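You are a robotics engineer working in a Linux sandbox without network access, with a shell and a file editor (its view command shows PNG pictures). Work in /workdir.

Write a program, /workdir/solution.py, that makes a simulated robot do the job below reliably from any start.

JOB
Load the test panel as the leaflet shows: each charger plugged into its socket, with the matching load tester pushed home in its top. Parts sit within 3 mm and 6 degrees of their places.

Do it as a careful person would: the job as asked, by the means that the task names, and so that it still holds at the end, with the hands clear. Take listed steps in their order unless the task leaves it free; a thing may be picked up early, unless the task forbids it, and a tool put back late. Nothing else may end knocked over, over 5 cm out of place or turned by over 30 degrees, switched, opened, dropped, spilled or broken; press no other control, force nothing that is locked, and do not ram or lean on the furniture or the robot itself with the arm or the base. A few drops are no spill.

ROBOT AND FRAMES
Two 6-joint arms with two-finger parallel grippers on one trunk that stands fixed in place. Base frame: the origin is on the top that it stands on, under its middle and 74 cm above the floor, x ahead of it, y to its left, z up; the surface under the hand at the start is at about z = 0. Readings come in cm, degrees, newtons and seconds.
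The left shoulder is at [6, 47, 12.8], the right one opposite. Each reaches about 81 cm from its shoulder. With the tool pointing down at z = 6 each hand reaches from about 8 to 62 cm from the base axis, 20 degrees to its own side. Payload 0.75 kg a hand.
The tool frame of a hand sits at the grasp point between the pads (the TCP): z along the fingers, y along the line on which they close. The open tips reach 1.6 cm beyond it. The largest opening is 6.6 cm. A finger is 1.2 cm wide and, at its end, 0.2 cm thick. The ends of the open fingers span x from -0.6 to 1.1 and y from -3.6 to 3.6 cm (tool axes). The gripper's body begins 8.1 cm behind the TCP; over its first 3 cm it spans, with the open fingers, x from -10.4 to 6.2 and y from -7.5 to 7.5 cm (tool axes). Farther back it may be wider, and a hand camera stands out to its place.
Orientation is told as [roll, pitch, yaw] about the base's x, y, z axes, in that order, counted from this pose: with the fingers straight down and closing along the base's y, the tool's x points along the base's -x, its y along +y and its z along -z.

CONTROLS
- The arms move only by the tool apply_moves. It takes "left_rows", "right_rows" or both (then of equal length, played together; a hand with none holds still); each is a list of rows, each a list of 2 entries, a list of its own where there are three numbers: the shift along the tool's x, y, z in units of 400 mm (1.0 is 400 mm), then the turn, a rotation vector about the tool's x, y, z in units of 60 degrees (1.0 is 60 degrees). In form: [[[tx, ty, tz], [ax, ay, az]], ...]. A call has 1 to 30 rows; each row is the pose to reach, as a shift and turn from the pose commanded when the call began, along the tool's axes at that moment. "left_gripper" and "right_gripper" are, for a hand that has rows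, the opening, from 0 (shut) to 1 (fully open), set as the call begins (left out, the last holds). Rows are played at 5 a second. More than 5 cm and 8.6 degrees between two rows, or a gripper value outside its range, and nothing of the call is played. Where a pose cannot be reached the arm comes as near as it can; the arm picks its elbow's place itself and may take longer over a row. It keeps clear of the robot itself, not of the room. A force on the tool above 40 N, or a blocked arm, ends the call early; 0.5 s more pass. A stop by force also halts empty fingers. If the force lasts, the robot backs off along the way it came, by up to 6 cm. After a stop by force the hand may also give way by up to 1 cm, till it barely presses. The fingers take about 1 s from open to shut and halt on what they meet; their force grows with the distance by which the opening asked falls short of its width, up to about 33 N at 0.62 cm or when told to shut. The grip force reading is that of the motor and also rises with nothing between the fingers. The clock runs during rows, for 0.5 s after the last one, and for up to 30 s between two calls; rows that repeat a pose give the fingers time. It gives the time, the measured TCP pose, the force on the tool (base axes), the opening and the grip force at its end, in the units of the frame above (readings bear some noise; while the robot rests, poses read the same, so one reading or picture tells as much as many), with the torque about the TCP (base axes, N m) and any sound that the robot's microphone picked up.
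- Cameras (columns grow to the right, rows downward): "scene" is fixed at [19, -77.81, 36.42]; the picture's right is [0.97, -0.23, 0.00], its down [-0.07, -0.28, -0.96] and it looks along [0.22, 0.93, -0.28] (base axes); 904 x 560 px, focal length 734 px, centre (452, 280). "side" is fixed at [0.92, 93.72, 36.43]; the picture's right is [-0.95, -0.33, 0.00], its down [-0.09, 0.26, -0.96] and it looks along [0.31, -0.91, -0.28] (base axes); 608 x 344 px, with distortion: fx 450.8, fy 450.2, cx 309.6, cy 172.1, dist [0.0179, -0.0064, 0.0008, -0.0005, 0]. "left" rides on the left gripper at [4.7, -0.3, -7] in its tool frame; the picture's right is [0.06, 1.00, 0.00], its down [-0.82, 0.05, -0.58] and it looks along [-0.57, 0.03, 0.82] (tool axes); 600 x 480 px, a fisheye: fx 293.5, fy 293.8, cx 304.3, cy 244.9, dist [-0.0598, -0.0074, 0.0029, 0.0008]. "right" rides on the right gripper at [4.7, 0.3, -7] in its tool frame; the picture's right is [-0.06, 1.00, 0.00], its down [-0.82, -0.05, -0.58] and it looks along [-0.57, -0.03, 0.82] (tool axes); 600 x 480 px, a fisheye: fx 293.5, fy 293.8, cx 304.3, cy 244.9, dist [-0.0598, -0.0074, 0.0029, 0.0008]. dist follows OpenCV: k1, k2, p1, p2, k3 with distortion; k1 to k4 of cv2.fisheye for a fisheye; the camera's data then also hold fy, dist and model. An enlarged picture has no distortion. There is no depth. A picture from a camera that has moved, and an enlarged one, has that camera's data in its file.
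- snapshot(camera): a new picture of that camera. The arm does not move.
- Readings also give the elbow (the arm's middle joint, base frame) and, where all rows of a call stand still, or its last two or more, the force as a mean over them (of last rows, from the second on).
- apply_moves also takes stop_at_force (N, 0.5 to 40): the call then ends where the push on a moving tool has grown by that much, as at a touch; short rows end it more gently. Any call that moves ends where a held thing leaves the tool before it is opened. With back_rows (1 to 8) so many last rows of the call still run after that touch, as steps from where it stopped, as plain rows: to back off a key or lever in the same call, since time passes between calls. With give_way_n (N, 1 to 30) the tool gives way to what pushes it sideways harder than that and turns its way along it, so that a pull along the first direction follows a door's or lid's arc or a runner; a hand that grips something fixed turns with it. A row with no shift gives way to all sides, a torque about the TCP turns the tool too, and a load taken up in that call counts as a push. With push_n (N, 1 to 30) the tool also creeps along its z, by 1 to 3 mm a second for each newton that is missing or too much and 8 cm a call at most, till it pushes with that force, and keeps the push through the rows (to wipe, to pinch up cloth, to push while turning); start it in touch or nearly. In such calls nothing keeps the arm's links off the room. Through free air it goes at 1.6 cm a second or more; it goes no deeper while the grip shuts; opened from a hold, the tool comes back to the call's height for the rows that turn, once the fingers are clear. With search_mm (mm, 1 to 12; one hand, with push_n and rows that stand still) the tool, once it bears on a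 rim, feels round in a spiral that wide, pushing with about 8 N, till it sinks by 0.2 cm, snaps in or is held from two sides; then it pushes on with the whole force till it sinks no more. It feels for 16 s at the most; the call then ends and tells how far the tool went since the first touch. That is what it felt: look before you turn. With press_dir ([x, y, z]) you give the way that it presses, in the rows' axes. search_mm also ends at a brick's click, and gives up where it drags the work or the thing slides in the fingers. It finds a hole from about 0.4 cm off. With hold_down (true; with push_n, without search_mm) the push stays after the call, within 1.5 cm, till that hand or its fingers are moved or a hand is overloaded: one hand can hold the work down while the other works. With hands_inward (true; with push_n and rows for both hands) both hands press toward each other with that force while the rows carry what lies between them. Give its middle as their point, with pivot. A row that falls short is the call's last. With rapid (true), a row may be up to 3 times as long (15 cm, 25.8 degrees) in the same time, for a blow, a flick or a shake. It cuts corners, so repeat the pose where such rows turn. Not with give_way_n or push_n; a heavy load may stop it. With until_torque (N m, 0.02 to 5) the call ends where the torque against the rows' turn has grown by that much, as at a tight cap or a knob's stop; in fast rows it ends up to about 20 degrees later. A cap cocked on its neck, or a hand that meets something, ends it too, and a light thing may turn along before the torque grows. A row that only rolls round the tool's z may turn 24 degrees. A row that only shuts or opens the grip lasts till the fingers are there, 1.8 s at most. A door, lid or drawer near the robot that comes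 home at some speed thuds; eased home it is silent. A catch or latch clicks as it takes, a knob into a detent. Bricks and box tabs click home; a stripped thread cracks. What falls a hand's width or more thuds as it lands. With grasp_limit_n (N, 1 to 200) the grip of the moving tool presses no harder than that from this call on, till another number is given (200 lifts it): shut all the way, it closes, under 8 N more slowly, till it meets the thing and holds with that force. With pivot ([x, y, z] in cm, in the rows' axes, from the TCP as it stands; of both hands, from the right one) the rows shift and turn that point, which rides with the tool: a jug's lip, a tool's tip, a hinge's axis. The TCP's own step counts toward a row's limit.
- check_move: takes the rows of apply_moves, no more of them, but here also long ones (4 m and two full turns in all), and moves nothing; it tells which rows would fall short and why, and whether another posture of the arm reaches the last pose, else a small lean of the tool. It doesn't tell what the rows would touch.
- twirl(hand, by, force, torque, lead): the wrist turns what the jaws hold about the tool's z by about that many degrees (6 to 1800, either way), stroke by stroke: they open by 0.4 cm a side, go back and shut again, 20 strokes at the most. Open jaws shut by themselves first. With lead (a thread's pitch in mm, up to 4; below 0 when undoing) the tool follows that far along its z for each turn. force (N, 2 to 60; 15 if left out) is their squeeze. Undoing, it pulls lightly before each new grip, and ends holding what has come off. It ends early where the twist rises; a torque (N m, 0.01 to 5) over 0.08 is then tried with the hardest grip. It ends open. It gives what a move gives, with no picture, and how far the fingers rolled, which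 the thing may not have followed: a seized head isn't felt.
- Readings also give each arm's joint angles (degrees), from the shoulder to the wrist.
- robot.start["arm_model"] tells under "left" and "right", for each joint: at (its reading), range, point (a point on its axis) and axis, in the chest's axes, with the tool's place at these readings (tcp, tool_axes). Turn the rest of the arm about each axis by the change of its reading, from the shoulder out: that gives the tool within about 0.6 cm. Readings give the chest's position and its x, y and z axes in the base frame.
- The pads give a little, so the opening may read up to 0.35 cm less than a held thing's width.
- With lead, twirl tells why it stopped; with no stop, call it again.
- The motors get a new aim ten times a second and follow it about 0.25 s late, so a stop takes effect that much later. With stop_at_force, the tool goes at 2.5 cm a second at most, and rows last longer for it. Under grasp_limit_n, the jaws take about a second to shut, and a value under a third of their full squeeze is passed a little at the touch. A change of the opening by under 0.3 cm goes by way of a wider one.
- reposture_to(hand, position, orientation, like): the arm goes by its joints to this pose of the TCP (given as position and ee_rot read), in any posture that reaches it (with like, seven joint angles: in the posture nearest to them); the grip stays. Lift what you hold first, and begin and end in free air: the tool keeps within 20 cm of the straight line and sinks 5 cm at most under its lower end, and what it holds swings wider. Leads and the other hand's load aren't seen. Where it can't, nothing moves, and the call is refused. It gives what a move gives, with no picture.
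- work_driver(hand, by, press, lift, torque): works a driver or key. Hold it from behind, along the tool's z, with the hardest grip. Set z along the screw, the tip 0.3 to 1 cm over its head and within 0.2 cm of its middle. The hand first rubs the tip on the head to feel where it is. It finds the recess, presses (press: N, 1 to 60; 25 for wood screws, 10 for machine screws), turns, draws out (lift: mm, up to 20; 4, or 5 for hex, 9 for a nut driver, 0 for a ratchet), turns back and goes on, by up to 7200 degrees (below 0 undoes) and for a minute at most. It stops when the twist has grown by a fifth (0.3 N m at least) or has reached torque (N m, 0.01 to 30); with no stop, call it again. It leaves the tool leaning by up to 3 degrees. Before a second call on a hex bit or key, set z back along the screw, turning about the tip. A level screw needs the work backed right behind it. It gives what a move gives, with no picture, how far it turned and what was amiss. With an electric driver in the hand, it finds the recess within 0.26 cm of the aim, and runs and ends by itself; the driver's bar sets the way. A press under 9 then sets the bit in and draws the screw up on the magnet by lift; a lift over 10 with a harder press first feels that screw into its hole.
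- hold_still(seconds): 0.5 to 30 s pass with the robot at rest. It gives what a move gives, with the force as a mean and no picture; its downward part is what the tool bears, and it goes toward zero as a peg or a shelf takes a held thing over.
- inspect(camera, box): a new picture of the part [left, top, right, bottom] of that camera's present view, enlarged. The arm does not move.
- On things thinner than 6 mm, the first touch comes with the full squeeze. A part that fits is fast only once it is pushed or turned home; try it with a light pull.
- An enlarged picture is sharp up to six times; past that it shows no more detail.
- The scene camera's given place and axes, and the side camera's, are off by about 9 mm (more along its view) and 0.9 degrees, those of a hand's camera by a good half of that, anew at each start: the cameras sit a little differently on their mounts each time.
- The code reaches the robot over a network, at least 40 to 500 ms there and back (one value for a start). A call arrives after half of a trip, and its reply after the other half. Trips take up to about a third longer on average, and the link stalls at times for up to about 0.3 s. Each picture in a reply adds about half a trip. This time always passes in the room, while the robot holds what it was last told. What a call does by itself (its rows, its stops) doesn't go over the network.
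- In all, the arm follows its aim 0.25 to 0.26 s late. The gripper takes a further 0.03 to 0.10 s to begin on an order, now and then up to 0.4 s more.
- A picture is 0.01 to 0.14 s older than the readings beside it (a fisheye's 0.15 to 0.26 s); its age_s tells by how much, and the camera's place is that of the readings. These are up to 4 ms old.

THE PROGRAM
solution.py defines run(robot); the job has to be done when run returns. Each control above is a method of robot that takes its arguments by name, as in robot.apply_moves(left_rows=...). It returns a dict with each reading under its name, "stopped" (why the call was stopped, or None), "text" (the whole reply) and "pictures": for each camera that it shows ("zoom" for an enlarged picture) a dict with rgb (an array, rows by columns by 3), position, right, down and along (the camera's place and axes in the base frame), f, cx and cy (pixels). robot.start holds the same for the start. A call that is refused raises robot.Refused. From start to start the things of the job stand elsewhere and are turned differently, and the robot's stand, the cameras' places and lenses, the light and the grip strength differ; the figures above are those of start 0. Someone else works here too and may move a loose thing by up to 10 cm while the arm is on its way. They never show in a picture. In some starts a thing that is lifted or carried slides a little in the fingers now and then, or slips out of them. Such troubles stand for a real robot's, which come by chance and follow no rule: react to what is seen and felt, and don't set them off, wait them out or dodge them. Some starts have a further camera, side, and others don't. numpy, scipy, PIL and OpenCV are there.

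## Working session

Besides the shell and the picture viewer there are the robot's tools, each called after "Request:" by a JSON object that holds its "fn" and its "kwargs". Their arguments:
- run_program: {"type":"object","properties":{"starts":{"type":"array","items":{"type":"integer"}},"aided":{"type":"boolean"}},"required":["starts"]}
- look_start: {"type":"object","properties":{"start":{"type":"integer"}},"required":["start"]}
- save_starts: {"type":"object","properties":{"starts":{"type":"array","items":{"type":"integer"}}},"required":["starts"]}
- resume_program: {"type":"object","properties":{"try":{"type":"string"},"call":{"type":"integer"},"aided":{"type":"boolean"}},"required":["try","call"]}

Start 0 reads:
time_s: 0.0
left_position: [36.28, 20.83, 23.05]
left_ee_rot: [0.4, 0.5, -0.1]
left_force: [-0.2, -0.9, 0.0]
left_moment: [0.03, -0.04, 0.01]
left_finger_gap: 6.6
left_gripper_force: 0.0
left_joint angles: [40.8, 8.4, 0.0, 78.9, 0.0, 93.4, 40.7]
left_elbow: [13.71, 40.39, 41.57]
right_position: [34.04, -9.91, 22.93]
right_ee_rot: [-0.6, 0.4, 0.0]
right_force: [0.0, 0.2, 0.1]
right_moment: [0.01, 0.03, 0.01]
right_finger_gap: 6.6
right_gripper_force: 0.1
right_joint angles: [52.9, 22.8, 0.0, 58.0, 0.0, 99.9, 52.9]
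right_elbow: [16.28, -33.18, 38.09]
chest position: [0.01, 0.0, 12.82]
chest axes: [[1.0, -0.0002, 0.0], [0.0002, 1.0, 0.0], [0.0, 0.0, 1.0]]
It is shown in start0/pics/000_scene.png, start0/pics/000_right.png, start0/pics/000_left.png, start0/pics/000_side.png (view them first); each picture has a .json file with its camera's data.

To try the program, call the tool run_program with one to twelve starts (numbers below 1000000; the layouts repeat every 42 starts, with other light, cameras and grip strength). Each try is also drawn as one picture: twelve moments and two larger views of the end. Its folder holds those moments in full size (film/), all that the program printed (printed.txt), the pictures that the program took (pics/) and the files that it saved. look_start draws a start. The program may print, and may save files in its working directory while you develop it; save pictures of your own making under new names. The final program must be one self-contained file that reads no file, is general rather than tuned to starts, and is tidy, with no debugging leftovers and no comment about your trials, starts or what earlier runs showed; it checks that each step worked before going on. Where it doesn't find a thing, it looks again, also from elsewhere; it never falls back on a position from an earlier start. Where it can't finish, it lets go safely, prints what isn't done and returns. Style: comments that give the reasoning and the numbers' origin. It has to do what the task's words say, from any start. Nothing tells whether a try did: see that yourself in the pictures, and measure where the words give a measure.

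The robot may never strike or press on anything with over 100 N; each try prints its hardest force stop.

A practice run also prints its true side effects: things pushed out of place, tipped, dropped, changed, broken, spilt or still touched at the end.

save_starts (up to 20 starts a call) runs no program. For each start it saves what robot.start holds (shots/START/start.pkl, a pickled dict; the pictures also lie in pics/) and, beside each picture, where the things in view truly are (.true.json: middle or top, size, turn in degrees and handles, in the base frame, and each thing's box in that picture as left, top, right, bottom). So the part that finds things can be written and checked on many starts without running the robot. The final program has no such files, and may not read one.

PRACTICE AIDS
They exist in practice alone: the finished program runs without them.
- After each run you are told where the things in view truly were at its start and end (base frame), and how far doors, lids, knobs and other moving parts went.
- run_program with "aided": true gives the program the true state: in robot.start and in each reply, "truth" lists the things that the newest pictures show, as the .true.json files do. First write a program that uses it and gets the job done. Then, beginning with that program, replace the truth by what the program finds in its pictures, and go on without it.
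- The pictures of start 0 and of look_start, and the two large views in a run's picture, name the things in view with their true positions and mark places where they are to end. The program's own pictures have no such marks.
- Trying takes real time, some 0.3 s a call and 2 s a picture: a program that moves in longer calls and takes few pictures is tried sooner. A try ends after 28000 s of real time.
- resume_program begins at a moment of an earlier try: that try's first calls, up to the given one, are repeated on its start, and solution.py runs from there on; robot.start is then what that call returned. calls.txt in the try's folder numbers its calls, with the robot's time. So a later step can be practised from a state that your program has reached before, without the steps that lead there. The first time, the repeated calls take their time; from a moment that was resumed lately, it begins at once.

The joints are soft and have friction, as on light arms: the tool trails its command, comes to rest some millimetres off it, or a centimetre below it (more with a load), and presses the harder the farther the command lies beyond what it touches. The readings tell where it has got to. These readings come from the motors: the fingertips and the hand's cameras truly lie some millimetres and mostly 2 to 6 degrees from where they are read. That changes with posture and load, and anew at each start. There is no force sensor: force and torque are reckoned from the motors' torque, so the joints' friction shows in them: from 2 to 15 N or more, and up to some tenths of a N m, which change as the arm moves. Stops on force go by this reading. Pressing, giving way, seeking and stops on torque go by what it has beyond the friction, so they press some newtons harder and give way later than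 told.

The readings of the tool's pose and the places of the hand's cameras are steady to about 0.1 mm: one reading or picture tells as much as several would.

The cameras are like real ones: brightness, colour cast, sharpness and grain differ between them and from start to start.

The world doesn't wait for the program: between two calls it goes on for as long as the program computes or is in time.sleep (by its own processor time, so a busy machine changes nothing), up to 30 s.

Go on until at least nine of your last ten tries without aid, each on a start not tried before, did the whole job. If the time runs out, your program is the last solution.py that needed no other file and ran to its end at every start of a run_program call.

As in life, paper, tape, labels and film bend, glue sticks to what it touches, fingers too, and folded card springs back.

```bash
cd /workdir; ls -laR . | head -50; cat start0/pics/*.json; nproc; python3 -c "import cv2, scipy, numpy; print(cv2.__version__, scipy.__version__, numpy.__version__)"
```

```text
.:
total 16
drwxr-xr-x  4 agent agent 4096 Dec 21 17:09 .
drwxr-xr-x 22 root  root  4096 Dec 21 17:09 ..
drwxr-xr-x  2 agent agent 4096 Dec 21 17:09 pics
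drwxr-xr-x  3 agent agent 4096 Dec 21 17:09 start0

./pics:
total 8
drwxr-xr-x 2 agent agent 4096 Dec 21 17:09 .
drwxr-xr-x 4 agent agent 4096 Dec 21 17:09 ..

./start0:
total 12
drwxr-xr-x 3 agent agent 4096 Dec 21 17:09 .
drwxr-xr-x 4 agent agent 4096 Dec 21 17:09 ..
drwxr-xr-x 2 agent agent 4096 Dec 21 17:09 pics

./start0/pics:
total 1764
drwxr-xr-x 2 agent agent   4096 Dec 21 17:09 .
drwxr-xr-x 3 agent agent   4096 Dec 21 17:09 ..
-rw-r--r-- 1 agent agent    271 Jan  1  1970 000_left.json
-rw-r--r-- 1 agent agent 356825 Jan  1  1970 000_left.png
-rw-r--r-- 1 agent agent    272 Jan  1  1970 000_right.json
-rw-r--r-- 1 agent agent 366947 Jan  1  1970 000_right.png
-rw-r--r-- 1 agent agent    193 Jan  1  1970 000_scene.json
-rw-r--r-- 1 agent agent 737971 Jan  1  1970 000_scene.png
-rw-r--r-- 1 agent agent    273 Jan  1  1970 000_side.json
-rw-r--r-- 1 agent agent 307445 Jan  1  1970 000_side.png
{"position": [31.65, 20.5, 30.15], "right": [-0.0597, 0.9982, 0.0082], "down": [0.8201, 0.0444, 0.5705], "along": [0.5691, 0.0408, -0.8212], "f": 293.5, "cx": 304.3, "cy": 244.9, "fy": 293.8, "dist": [-0.0598, -0.0074, 0.0029, 0.0008], "model": "fisheye", "age_s": 0.205}{"position": [29.44, -9.54, 29.97], "right": [0.0588, 0.9982, -0.0112], "down": [0.8191, -0.0418, 0.5723], "along": [0.5707, -0.0427, -0.82], "f": 293.5, "cx": 304.3, "cy": 244.9, "fy": 293.8, "dist": [-0.0598, -0.0074, 0.0029, 0.0008], "model": "fisheye", "age_s": 0.241}{"position": [19.0, -77.81, 36.42], "right": [0.9725, -0.2329, 0.0], "down": [-0.066, -0.2757, -0.959], "along": [0.2233, 0.9326, -0.2835], "f": 733.7, "cx": 452.0, "cy": 280.0, "age_s": 0.042}{"position": [0.92, 93.72, 36.43], "right": [-0.9455, -0.3256, 0.0], "down": [-0.0908, 0.2637, -0.9603], "along": [0.3126, -0.908, -0.2789], "f": 450.8,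 "cx": 309.6, "cy": 172.1, "fy": 450.2, "dist": [0.0179, -0.0064, 0.0008, -0.0005, 0], "model": "radial", "age_s": 0.027}2
4.12.0 1.16.1 2.3.5
```

View /workdir/start0/pics/000_scene.png

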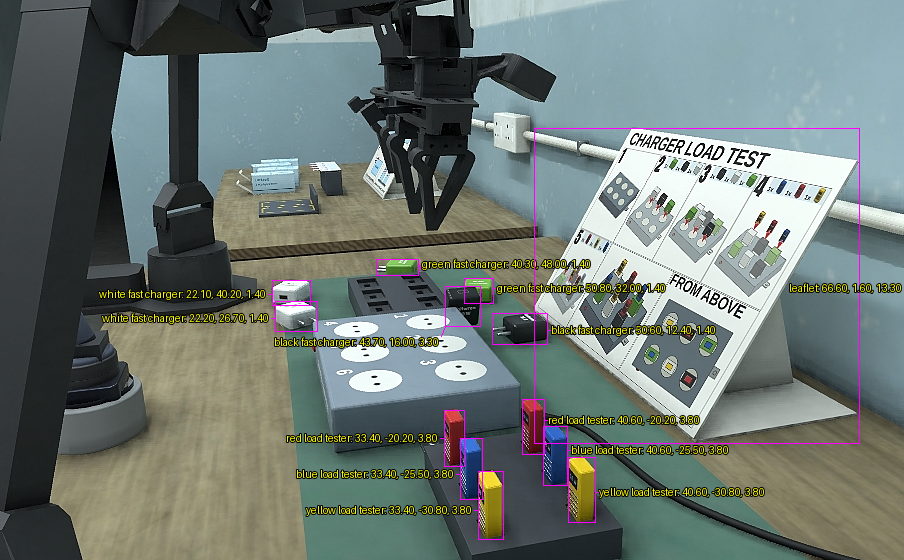

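View /workdir/start0/pics/000_right.png

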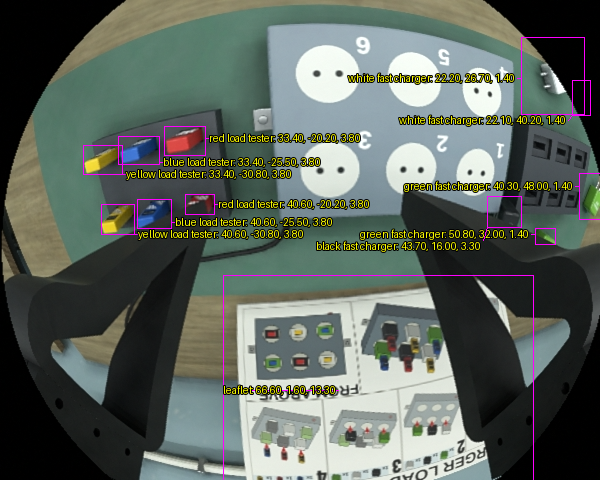

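View /workdir/start0/pics/000_left.png

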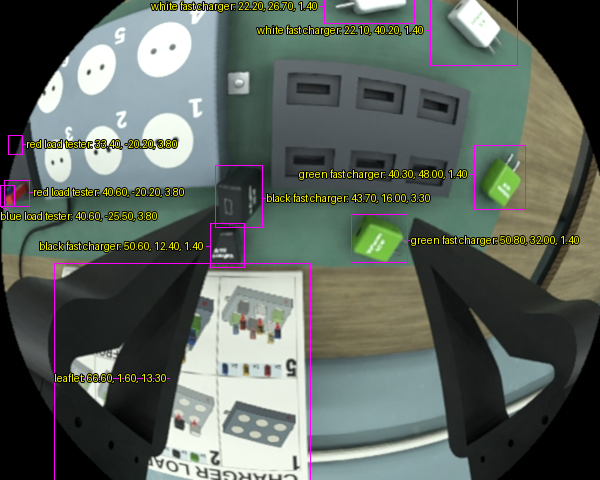

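View /workdir/start0/pics/000_side.png

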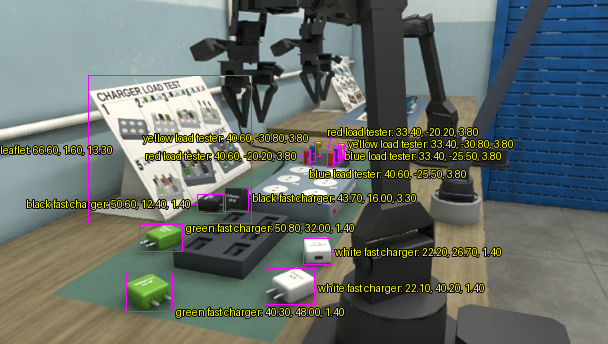

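Request:
{"fn": "save_starts", "kwargs": {"starts": [0,1,2,3,4,5,6,7,8,9,10,11,12,13,14,15,16,17,18,19]}}

```text
shots/0: start.pkl, pics/000_scene.true.json, pics/000_right.true.json, pics/000_left.true.json, pics/000_side.true.json
shots/1: start.pkl, pics/000_scene.true.json, pics/000_right.true.json, pics/000_left.true.json, pics/000_side.true.json
shots/2: start.pkl, pics/000_scene.true.json, pics/000_right.true.json, pics/000_left.true.json, pics/000_side.true.json
shots/3: start.pkl, pics/000_scene.true.json, pics/000_right.true.json, pics/000_left.true.json, pics/000_side.true.json
shots/4: start.pkl, pics/000_scene.true.json, pics/000_right.true.json, pics/000_left.true.json, pics/000_side.true.json
shots/5: start.pkl, pics/000_scene.true.json, pics/000_right.true.json, pics/000_left.true.json, pics/000_side.true.json
shots/6: start.pkl, pics/000_scene.true.json, pics/000_right.true.json, pics/000_left.true.json, pics/000_side.true.json
shots/7: start.pkl, pics/000_scene.true.json, pics/000_right.true.json, pics/000_left.true.json, pics/000_side.true.json
shots/8: start.pkl, pics/000_scene.true.json, pics/000_right.true.json, pics/000_left.true.json, pics/000_side.true.json
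shots/9: start.pkl, pics/000_scene.true.json, pics/000_right.true.json, pics/000_left.true.json, pics/000_side.true.json
shots/10: start.pkl, pics/000_scene.true.json, pics/000_right.true.json, pics/000_left.true.json, pics/000_side.true.json
shots/11: start.pkl, pics/000_scene.true.json, pics/000_right.true.json, pics/000_left.true.json, pics/000_side.true.json
shots/12: start.pkl, pics/000_scene.true.json, pics/000_right.true.json, pics/000_left.true.json, pics/000_side.true.json
shots/13: start.pkl, pics/000_scene.true.json, pics/000_right.true.json, pics/000_left.true.json, pics/000_side.true.json
shots/14: start.pkl, pics/000_scene.true.json, pics/000_right.true.json, pics/000_left.true.json, pics/000_side.true.json
shots/15: start.pkl, pics/000_scene.true.json, pics/000_right.true.json, pics/000_left.true.json, pics/000_side.true.json
shots/16: start.pkl, pics/000_scene.true.json, pics/000_right.true.json, pics/000_left.true.json, pics/000_side.true.json
shots/17: start.pkl, pics/000_scene.true.json, pics/000_right.true.json, pics/000_left.true.json, pics/000_side.true.json
shots/18: start.pkl, pics/000_scene.true.json, pics/000_right.true.json, pics/000_left.true.json, pics/000_side.true.json
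shots/19: start.pkl, pics/000_scene.true.json, pics/000_right.true.json, pics/000_left.true.json, pics/000_side.true.json
```

Request:
{"fn": "look_start", "kwargs": {"start": 1}}

```text
time_s: 0.0
left_position: [28.97, 1.65, 22.9]
left_ee_rot: [0.6, 0.3, -0.2]
left_force: [-0.3, 0.1, 0.3]
left_moment: [0.02, -0.01, -0.02]
left_finger_gap: 6.59
left_gripper_force: 0.0
left_joint angles: [63.1, 36.5, 0.0, 35.1, 0.0, 109.2, 63.0]
left_elbow: [16.24, 26.97, 33.6]
right_position: [35.65, -33.47, 27.67]
right_ee_rot: [-0.3, 0.5, 0.0]
right_force: [-0.1, -0.3, 0.2]
right_moment: [0.0, 0.04, 0.02]
right_finger_gap: 6.6
right_gripper_force: 0.1
right_joint angles: [24.6, -5.4, 0.0, 86.9, -0.1, 99.1, 24.5]
right_elbow: [8.82, -45.75, 43.06]
chest position: [0.01, -0.0, 12.81]
chest axes: [[1.0, -0.0002, 0.0], [0.0002, 1.0, 0.0], [0.0, 0.0, 1.0]]
pictures: runs/002_start1/pics/000_scene.png, runs/002_start1/pics/000_right.png, runs/002_start1/pics/000_left.png, runs/002_start1/pics/000_side.png
```

```bash
cd /workdir; ls -R shots/0 runs; cat shots/0/pics/000_scene.true.json | python3 -m json.tool | head -300; python3 -c "
import pickle
d=pickle.load(open('shots/0/start.pkl','rb'))
for k,v in d.items():
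    if k=='pictures':
        for c,p in v.items(): print(c,{a:(b if a!='rgb' else b.shape) for a,b in p.items()})
    else: print(k,repr(v))
"
```

```text
runs:
002_start1

runs/002_start1:
pics

runs/002_start1/pics:
000_left.json
000_left.png
000_right.json
000_right.png
000_scene.json
000_scene.png
000_side.json
000_side.png

shots/0:
pics
start.pkl

shots/0/pics:
000_left.json
000_left.png
000_left.true.json
000_right.json
000_right.png
000_right.true.json
000_scene.json
000_scene.png
000_scene.true.json
000_side.json
000_side.png
000_side.true.json
{
    "time_s": 0.0,
    "things": [
        {
            "name": "white fast charger",
            "centre": [
                22.2,
                26.7,
                1.4
            ],
            "size": [
                4.4,
                2.8,
                6.9
            ],
            "yaw": -155.0,
            "tilt": 90,
            "foot_top_z": [
                0.0,
                2.8
            ],
            "box": [
                275,
                301,
                317,
                331
            ]
        },
        {
            "name": "yellow load tester",
            "centre": [
                40.6,
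                -30.8,
                3.8
            ],
            "size": [
                2.2,
                1.3,
                6.1
            ],
            "yaw": -90.0,
            "tilt": 0,
            "foot_top_z": [
                0.7,
                6.8
            ],
            "box": [
                568,
                457,
                595,
                522
            ]
        },
        {
            "name": "black fast charger",
            "centre": [
                50.6,
                12.4,
                1.4
            ],
            "size": [
                4.4,
                2.8,
                6.9
            ],
            "yaw": 94.0,
            "tilt": 90,
            "foot_top_z": [
                0.0,
                2.8
            ],
            "box": [
                492,
                313,
                547,
                344
            ]
        },
        {
            "name": "red load tester",
            "centre": [
                40.6,
                -20.2,
                3.8
            ],
            "size": [
                2.2,
                1.3,
                6.1
            ],
            "yaw": -90.0,
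            "tilt": 0,
            "foot_top_z": [
                0.7,
                6.8
            ],
            "box": [
                522,
                399,
                544,
                454
            ]
        },
        {
            "name": "green fast charger",
            "centre": [
                50.8,
                32.0,
                1.4
            ],
            "size": [
                4.4,
                2.8,
                6.9
            ],
            "yaw": -20.0,
            "tilt": 90,
            "foot_top_z": [
                0.0,
                2.8
            ],
            "box": [
                464,
                278,
                493,
                303
            ]
        },
        {
            "name": "blue load tester",
            "centre": [
                40.6,
                -25.5,
                3.8
            ],
            "size": [
                2.2,
                1.3,
                6.1
            ],
            "yaw": -90.0,
            "tilt": 0,
            "foot_top_z": [
                0.7,
                6.8
            ],
            "box": [
                543,
                426,
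                567,
                485
            ]
        },
        {
            "name": "green fast charger",
            "centre": [
                40.3,
                48.0,
                1.4
            ],
            "size": [
                4.4,
                2.8,
                6.9
            ],
            "yaw": 68.0,
            "tilt": 90,
            "foot_top_z": [
                0.0,
                2.8
            ],
            "box": [
                376,
                259,
                418,
                275
            ]
        },
        {
            "name": "blue load tester",
            "centre": [
                33.4,
                -25.5,
                3.8
            ],
            "size": [
                2.2,
                1.3,
                6.1
            ],
            "yaw": -90.0,
            "tilt": 0,
            "foot_top_z": [
                0.7,
                6.8
            ],
            "box": [
                460,
                438,
                482,
                499
            ]
        },
        {
            "name": "white fast charger",
            "centre": [
                22.1,
                40.2,
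                1.4
            ],
            "size": [
                4.4,
                2.8,
                6.9
            ],
            "yaw": -31.0,
            "tilt": 90,
            "foot_top_z": [
                0.0,
                2.8
            ],
            "box": [
                272,
                280,
                310,
                305
            ]
        },
        {
            "name": "yellow load tester",
            "centre": [
                33.4,
                -30.8,
                3.8
            ],
            "size": [
                2.2,
                1.3,
                6.1
            ],
            "yaw": -90.0,
            "tilt": 0,
            "foot_top_z": [
                0.7,
                6.8
            ],
            "box": [
                478,
                471,
                503,
                539
            ]
        },
        {
            "name": "black fast charger",
            "centre": [
                43.7,
                16.0,
                3.3
            ],
            "size": [
                4.4,
                2.8,
                6.9
            ],
            "yaw": 179.0,
            "tilt": 17,
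            "foot_top_z": [
                -0.4,
                7.0
            ],
            "box": [
                445,
                286,
                480,
                326
            ]
        },
        {
            "name": "red load tester",
            "centre": [
                33.4,
                -20.2,
                3.8
            ],
            "size": [
                2.2,
                1.3,
                6.1
            ],
            "yaw": -90.0,
            "tilt": 0,
            "foot_top_z": [
                0.7,
                6.8
            ],
            "box": [
                444,
                410,
                464,
stopped None
text 'time_s: 0.0\nleft_position: [36.28, 20.83, 23.05]\nleft_ee_rot: [0.4, 0.5, -0.1]\nleft_force: [-0.2, -0.9, 0.0]\nleft_moment: [0.03, -0.04, 0.01]\nleft_finger_gap: 6.6\nleft_gripper_force: 0.0\nleft_joint angles: [40.8, 8.4, 0.0, 78.9, 0.0, 93.4, 40.7]\nleft_elbow: [13.71, 40.39, 41.57]\nright_position: [34.04, -9.91, 22.93]\nright_ee_rot: [-0.6, 0.4, 0.0]\nright_force: [0.0, 0.2, 0.1]\nright_moment: [0.01, 0.03, 0.01]\nright_finger_gap: 6.6\nright_gripper_force: 0.1\nright_joint angles: [52.9, 22.8, 0.0, 58.0, 0.0, 99.9, 52.9]\nright_elbow: [16.28, -33.18, 38.09]\nchest position: [0.01, 0.0, 12.82]\nchest axes: [[1.0, -0.0002, 0.0], [0.0002, 1.0, 0.0], [0.0, 0.0, 1.0]]'
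time_s 0.0
left_position [36.28, 20.83, 23.05]
left_ee_rot [0.4, 0.5, -0.1]
left_force [-0.2, -0.9, 0.0]
left_moment [0.03, -0.04, 0.01]
left_finger_gap 6.6
left_gripper_force 0.0
left_joint angles [40.8, 8.4, 0.0, 78.9, 0.0, 93.4, 40.7]
left_elbow [13.71, 40.39, 41.57]
right_position [34.04, -9.91, 22.93]
right_ee_rot [-0.6, 0.4, 0.0]
right_force [0.0, 0.2, 0.1]
right_moment [0.01, 0.03, 0.01]
right_finger_gap 6.6
right_gripper_force 0.1
right_joint angles [52.9, 22.8, 0.0, 58.0, 0.0, 99.9, 52.9]
right_elbow [16.28, -33.18, 38.09]
chest position [0.01, 0.0, 12.82]
chest axes [[1.0, -0.0002, 0.0], [0.0002, 1.0, 0.0], [0.0, 0.0, 1.0]]
scene {'position': array([ 19.  , -77.81,  36.42]), 'right': array([ 0.9725, -0.2329,  0.    ]), 'down': array([-0.066 , -0.2757, -0.959 ]), 'along': array([ 0.2233,  0.9326, -0.2835]), 'f': 733.7, 'cx': 452.0, 'cy': 280.0, 'age_s': 0.042, 'rgb': (560, 904, 3)}
right {'position': array([29.44, -9.54, 29.97]), 'right': array([ 0.0588,  0.9982, -0.0112]), 'down': array([ 0.8191, -0.0418,  0.5723]), 'along': array([ 0.5707, -0.0427, -0.82  ]), 'f': 293.5, 'cx': 304.3, 'cy': 244.9, 'fy': 293.8, 'dist': array([-0.0598, -0.0074,  0.0029,  0.0008]), 'model': 'fisheye', 'age_s': 0.241, 'rgb': (480, 600, 3)}
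left {'position': array([31.65, 20.5 , 30.15]), 'right': array([-0.0597,  0.9982,  0.0082]), 'down': array([0.8201, 0.0444, 0.5705]), 'along': array([ 0.5691,  0.0408, -0.8212]), 'f': 293.5, 'cx': 304.3, 'cy': 244.9, 'fy': 293.8, 'dist': array([-0.0598, -0.0074,  0.0029,  0.0008]), 'model': 'fisheye', 'age_s': 0.205, 'rgb': (480, 600, 3)}
side {'position': array([ 0.92, 93.72, 36.43]), 'right': array([-0.9455, -0.3256,  0.    ]), 'down': array([-0.0908,  0.2637, -0.9603]), 'along': array([ 0.3126, -0.908 , -0.2789]), 'f': 450.8, 'cx': 309.6, 'cy': 172.1, 'fy': 450.2, 'dist': array([ 0.0179, -0.0064,  0.0008, -0.0005,  0.    ]), 'model': 'radial', 'age_s': 0.027, 'rgb': (344, 608, 3)}
arm_model {'left': {'at': [40.81, 8.41, 0.0, 78.86, 0.02, 93.4, 40.7], 'range': [[-175.0, 175.0], [-104.0, 70.0], [0.0, 0.0], [2.0, 178.0], [-175.0, 175.0], [-105.0, 126.0], [-175.0, 175.0]], 'point': [[6.0, 47.0, -4.8], [6.0, 47.0, 0.0], [6.0, 47.0, 0.0], [13.78, 40.28, 28.81], [28.9, 27.23, 29.76], [36.46, 20.7, 30.24], [36.37, 20.78, 19.76]], 'axis': [[0.0, 0.0, -1.0], [0.6535, 0.7569, 0.0], [0.0, 0.0, 0.0], [0.6535, 0.7569, 0.0], [-0.7561, 0.6528, -0.0476], [0.6535, 0.7569, -0.0003], [0.0091, -0.0075, 0.9999]], 'slides': [False, False, False, False, False, False, False], 'tcp': [36.29, 20.85, 10.26], 'tool_axes': [[-1.0, 0.0011, 0.0083], [0.0012, 1.0, 0.0074], [-0.0083, 0.0075, -0.9999]]}, 'right': {'at': [52.92, 22.84, 0.0, 58.03, -0.04, 99.9, 52.86], 'range': [[-175.0, 175.0], [-104.0, 70.0], [0.0, 0.0], [2.0, 178.0], [-175.0, 175.0], [-105.0, 126.0], [-175.0, 175.0]], 'point': [[6.0, -47.0, -4.8], [6.0, -47.0, 0.0], [6.0, -47.0, 0.0], [16.33, -33.33, 25.34], [28.23, -17.58, 28.51], [34.19, -9.7, 30.1], [34.11, -9.82, 19.63]], 'axis': [[0.0, 0.0, 1.0], [-0.7978, 0.6029, 0.0], [0.0, 0.0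, 0.0], [-0.7978, 0.6029, 0.0], [0.5953, 0.7877, 0.1587], [-0.7977, 0.603, -0.0007], [-0.0076, -0.0111, -0.9999]], 'slides': [False, False, False, False, False, False, False], 'tcp': [34.04, -9.92, 10.13], 'tool_axes': [[-1.0, -0.0001, 0.0068], [-0.0001, 0.9999, -0.0111], [-0.0068, -0.0111, -0.9999]]}}
```

View /workdir/runs/002_start1/pics/000_scene.png

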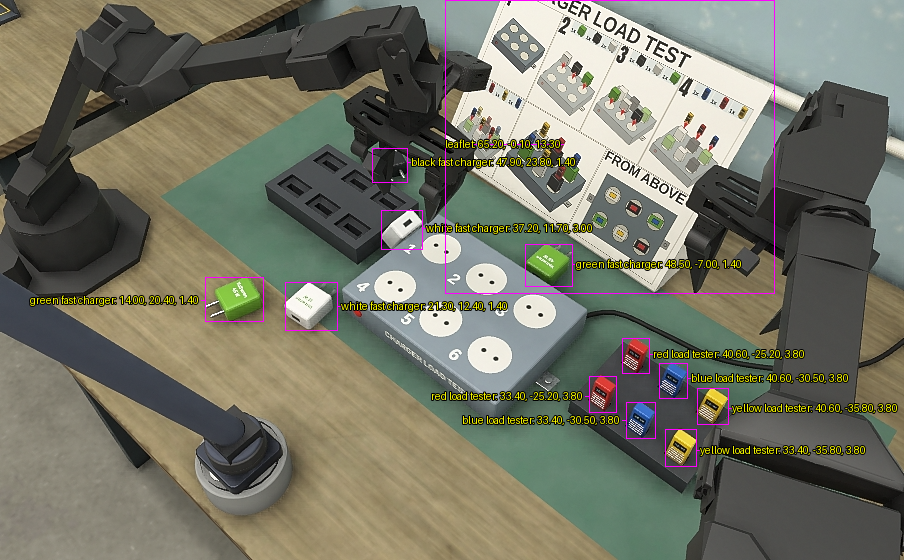

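Request:
{"fn": "save_starts", "kwargs": {"starts": [20,21,22,23,24,25,26,27,28,29,30,31,32,33,34,35,36,37,38,39]}}

```text
shots/20: start.pkl, pics/000_scene.true.json, pics/000_right.true.json, pics/000_left.true.json, pics/000_side.true.json
shots/21: start.pkl, pics/000_scene.true.json, pics/000_right.true.json, pics/000_left.true.json, pics/000_side.true.json
shots/22: start.pkl, pics/000_scene.true.json, pics/000_right.true.json, pics/000_left.true.json, pics/000_side.true.json
shots/23: start.pkl, pics/000_scene.true.json, pics/000_right.true.json, pics/000_left.true.json, pics/000_side.true.json
shots/24: start.pkl, pics/000_scene.true.json, pics/000_right.true.json, pics/000_left.true.json, pics/000_side.true.json
shots/25: start.pkl, pics/000_scene.true.json, pics/000_right.true.json, pics/000_left.true.json, pics/000_side.true.json
shots/26: start.pkl, pics/000_scene.true.json, pics/000_right.true.json, pics/000_left.true.json, pics/000_side.true.json
shots/27: start.pkl, pics/000_scene.true.json, pics/000_right.true.json, pics/000_left.true.json, pics/000_side.true.json
shots/28: start.pkl, pics/000_scene.true.json, pics/000_right.true.json, pics/000_left.true.json, pics/000_side.true.json
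shots/29: start.pkl, pics/000_scene.true.json, pics/000_right.true.json, pics/000_left.true.json, pics/000_side.true.json
shots/30: start.pkl, pics/000_scene.true.json, pics/000_right.true.json, pics/000_left.true.json, pics/000_side.true.json
shots/31: start.pkl, pics/000_scene.true.json, pics/000_right.true.json, pics/000_left.true.json, pics/000_side.true.json
shots/32: start.pkl, pics/000_scene.true.json, pics/000_right.true.json, pics/000_left.true.json, pics/000_side.true.json
shots/33: start.pkl, pics/000_scene.true.json, pics/000_right.true.json, pics/000_left.true.json, pics/000_side.true.json
shots/34: start.pkl, pics/000_scene.true.json, pics/000_right.true.json, pics/000_left.true.json, pics/000_side.true.json
shots/35: start.pkl, pics/000_scene.true.json, pics/000_right.true.json, pics/000_left.true.json, pics/000_side.true.json
shots/36: start.pkl, pics/000_scene.true.json, pics/000_right.true.json, pics/000_left.true.json, pics/000_side.true.json
shots/37: start.pkl, pics/000_scene.true.json, pics/000_right.true.json, pics/000_left.true.json, pics/000_side.true.json
shots/38: start.pkl, pics/000_scene.true.json, pics/000_right.true.json, pics/000_left.true.json, pics/000_side.true.json
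shots/39: start.pkl, pics/000_scene.true.json, pics/000_right.true.json, pics/000_left.true.json, pics/000_side.true.json
```

Request:
{"fn": "save_starts", "kwargs": {"starts": [40,41,42,43,44,45]}}

```text
shots/40: start.pkl, pics/000_scene.true.json, pics/000_right.true.json, pics/000_left.true.json, pics/000_side.true.json
shots/41: start.pkl, pics/000_scene.true.json, pics/000_right.true.json, pics/000_left.true.json, pics/000_side.true.json
shots/42: start.pkl, pics/000_scene.true.json, pics/000_right.true.json, pics/000_left.true.json, pics/000_side.true.json
shots/43: start.pkl, pics/000_scene.true.json, pics/000_right.true.json, pics/000_left.true.json, pics/000_side.true.json
shots/44: start.pkl, pics/000_scene.true.json, pics/000_right.true.json, pics/000_left.true.json, pics/000_side.true.json
shots/45: start.pkl, pics/000_scene.true.json, pics/000_right.true.json, pics/000_left.true.json, pics/000_side.true.json
```

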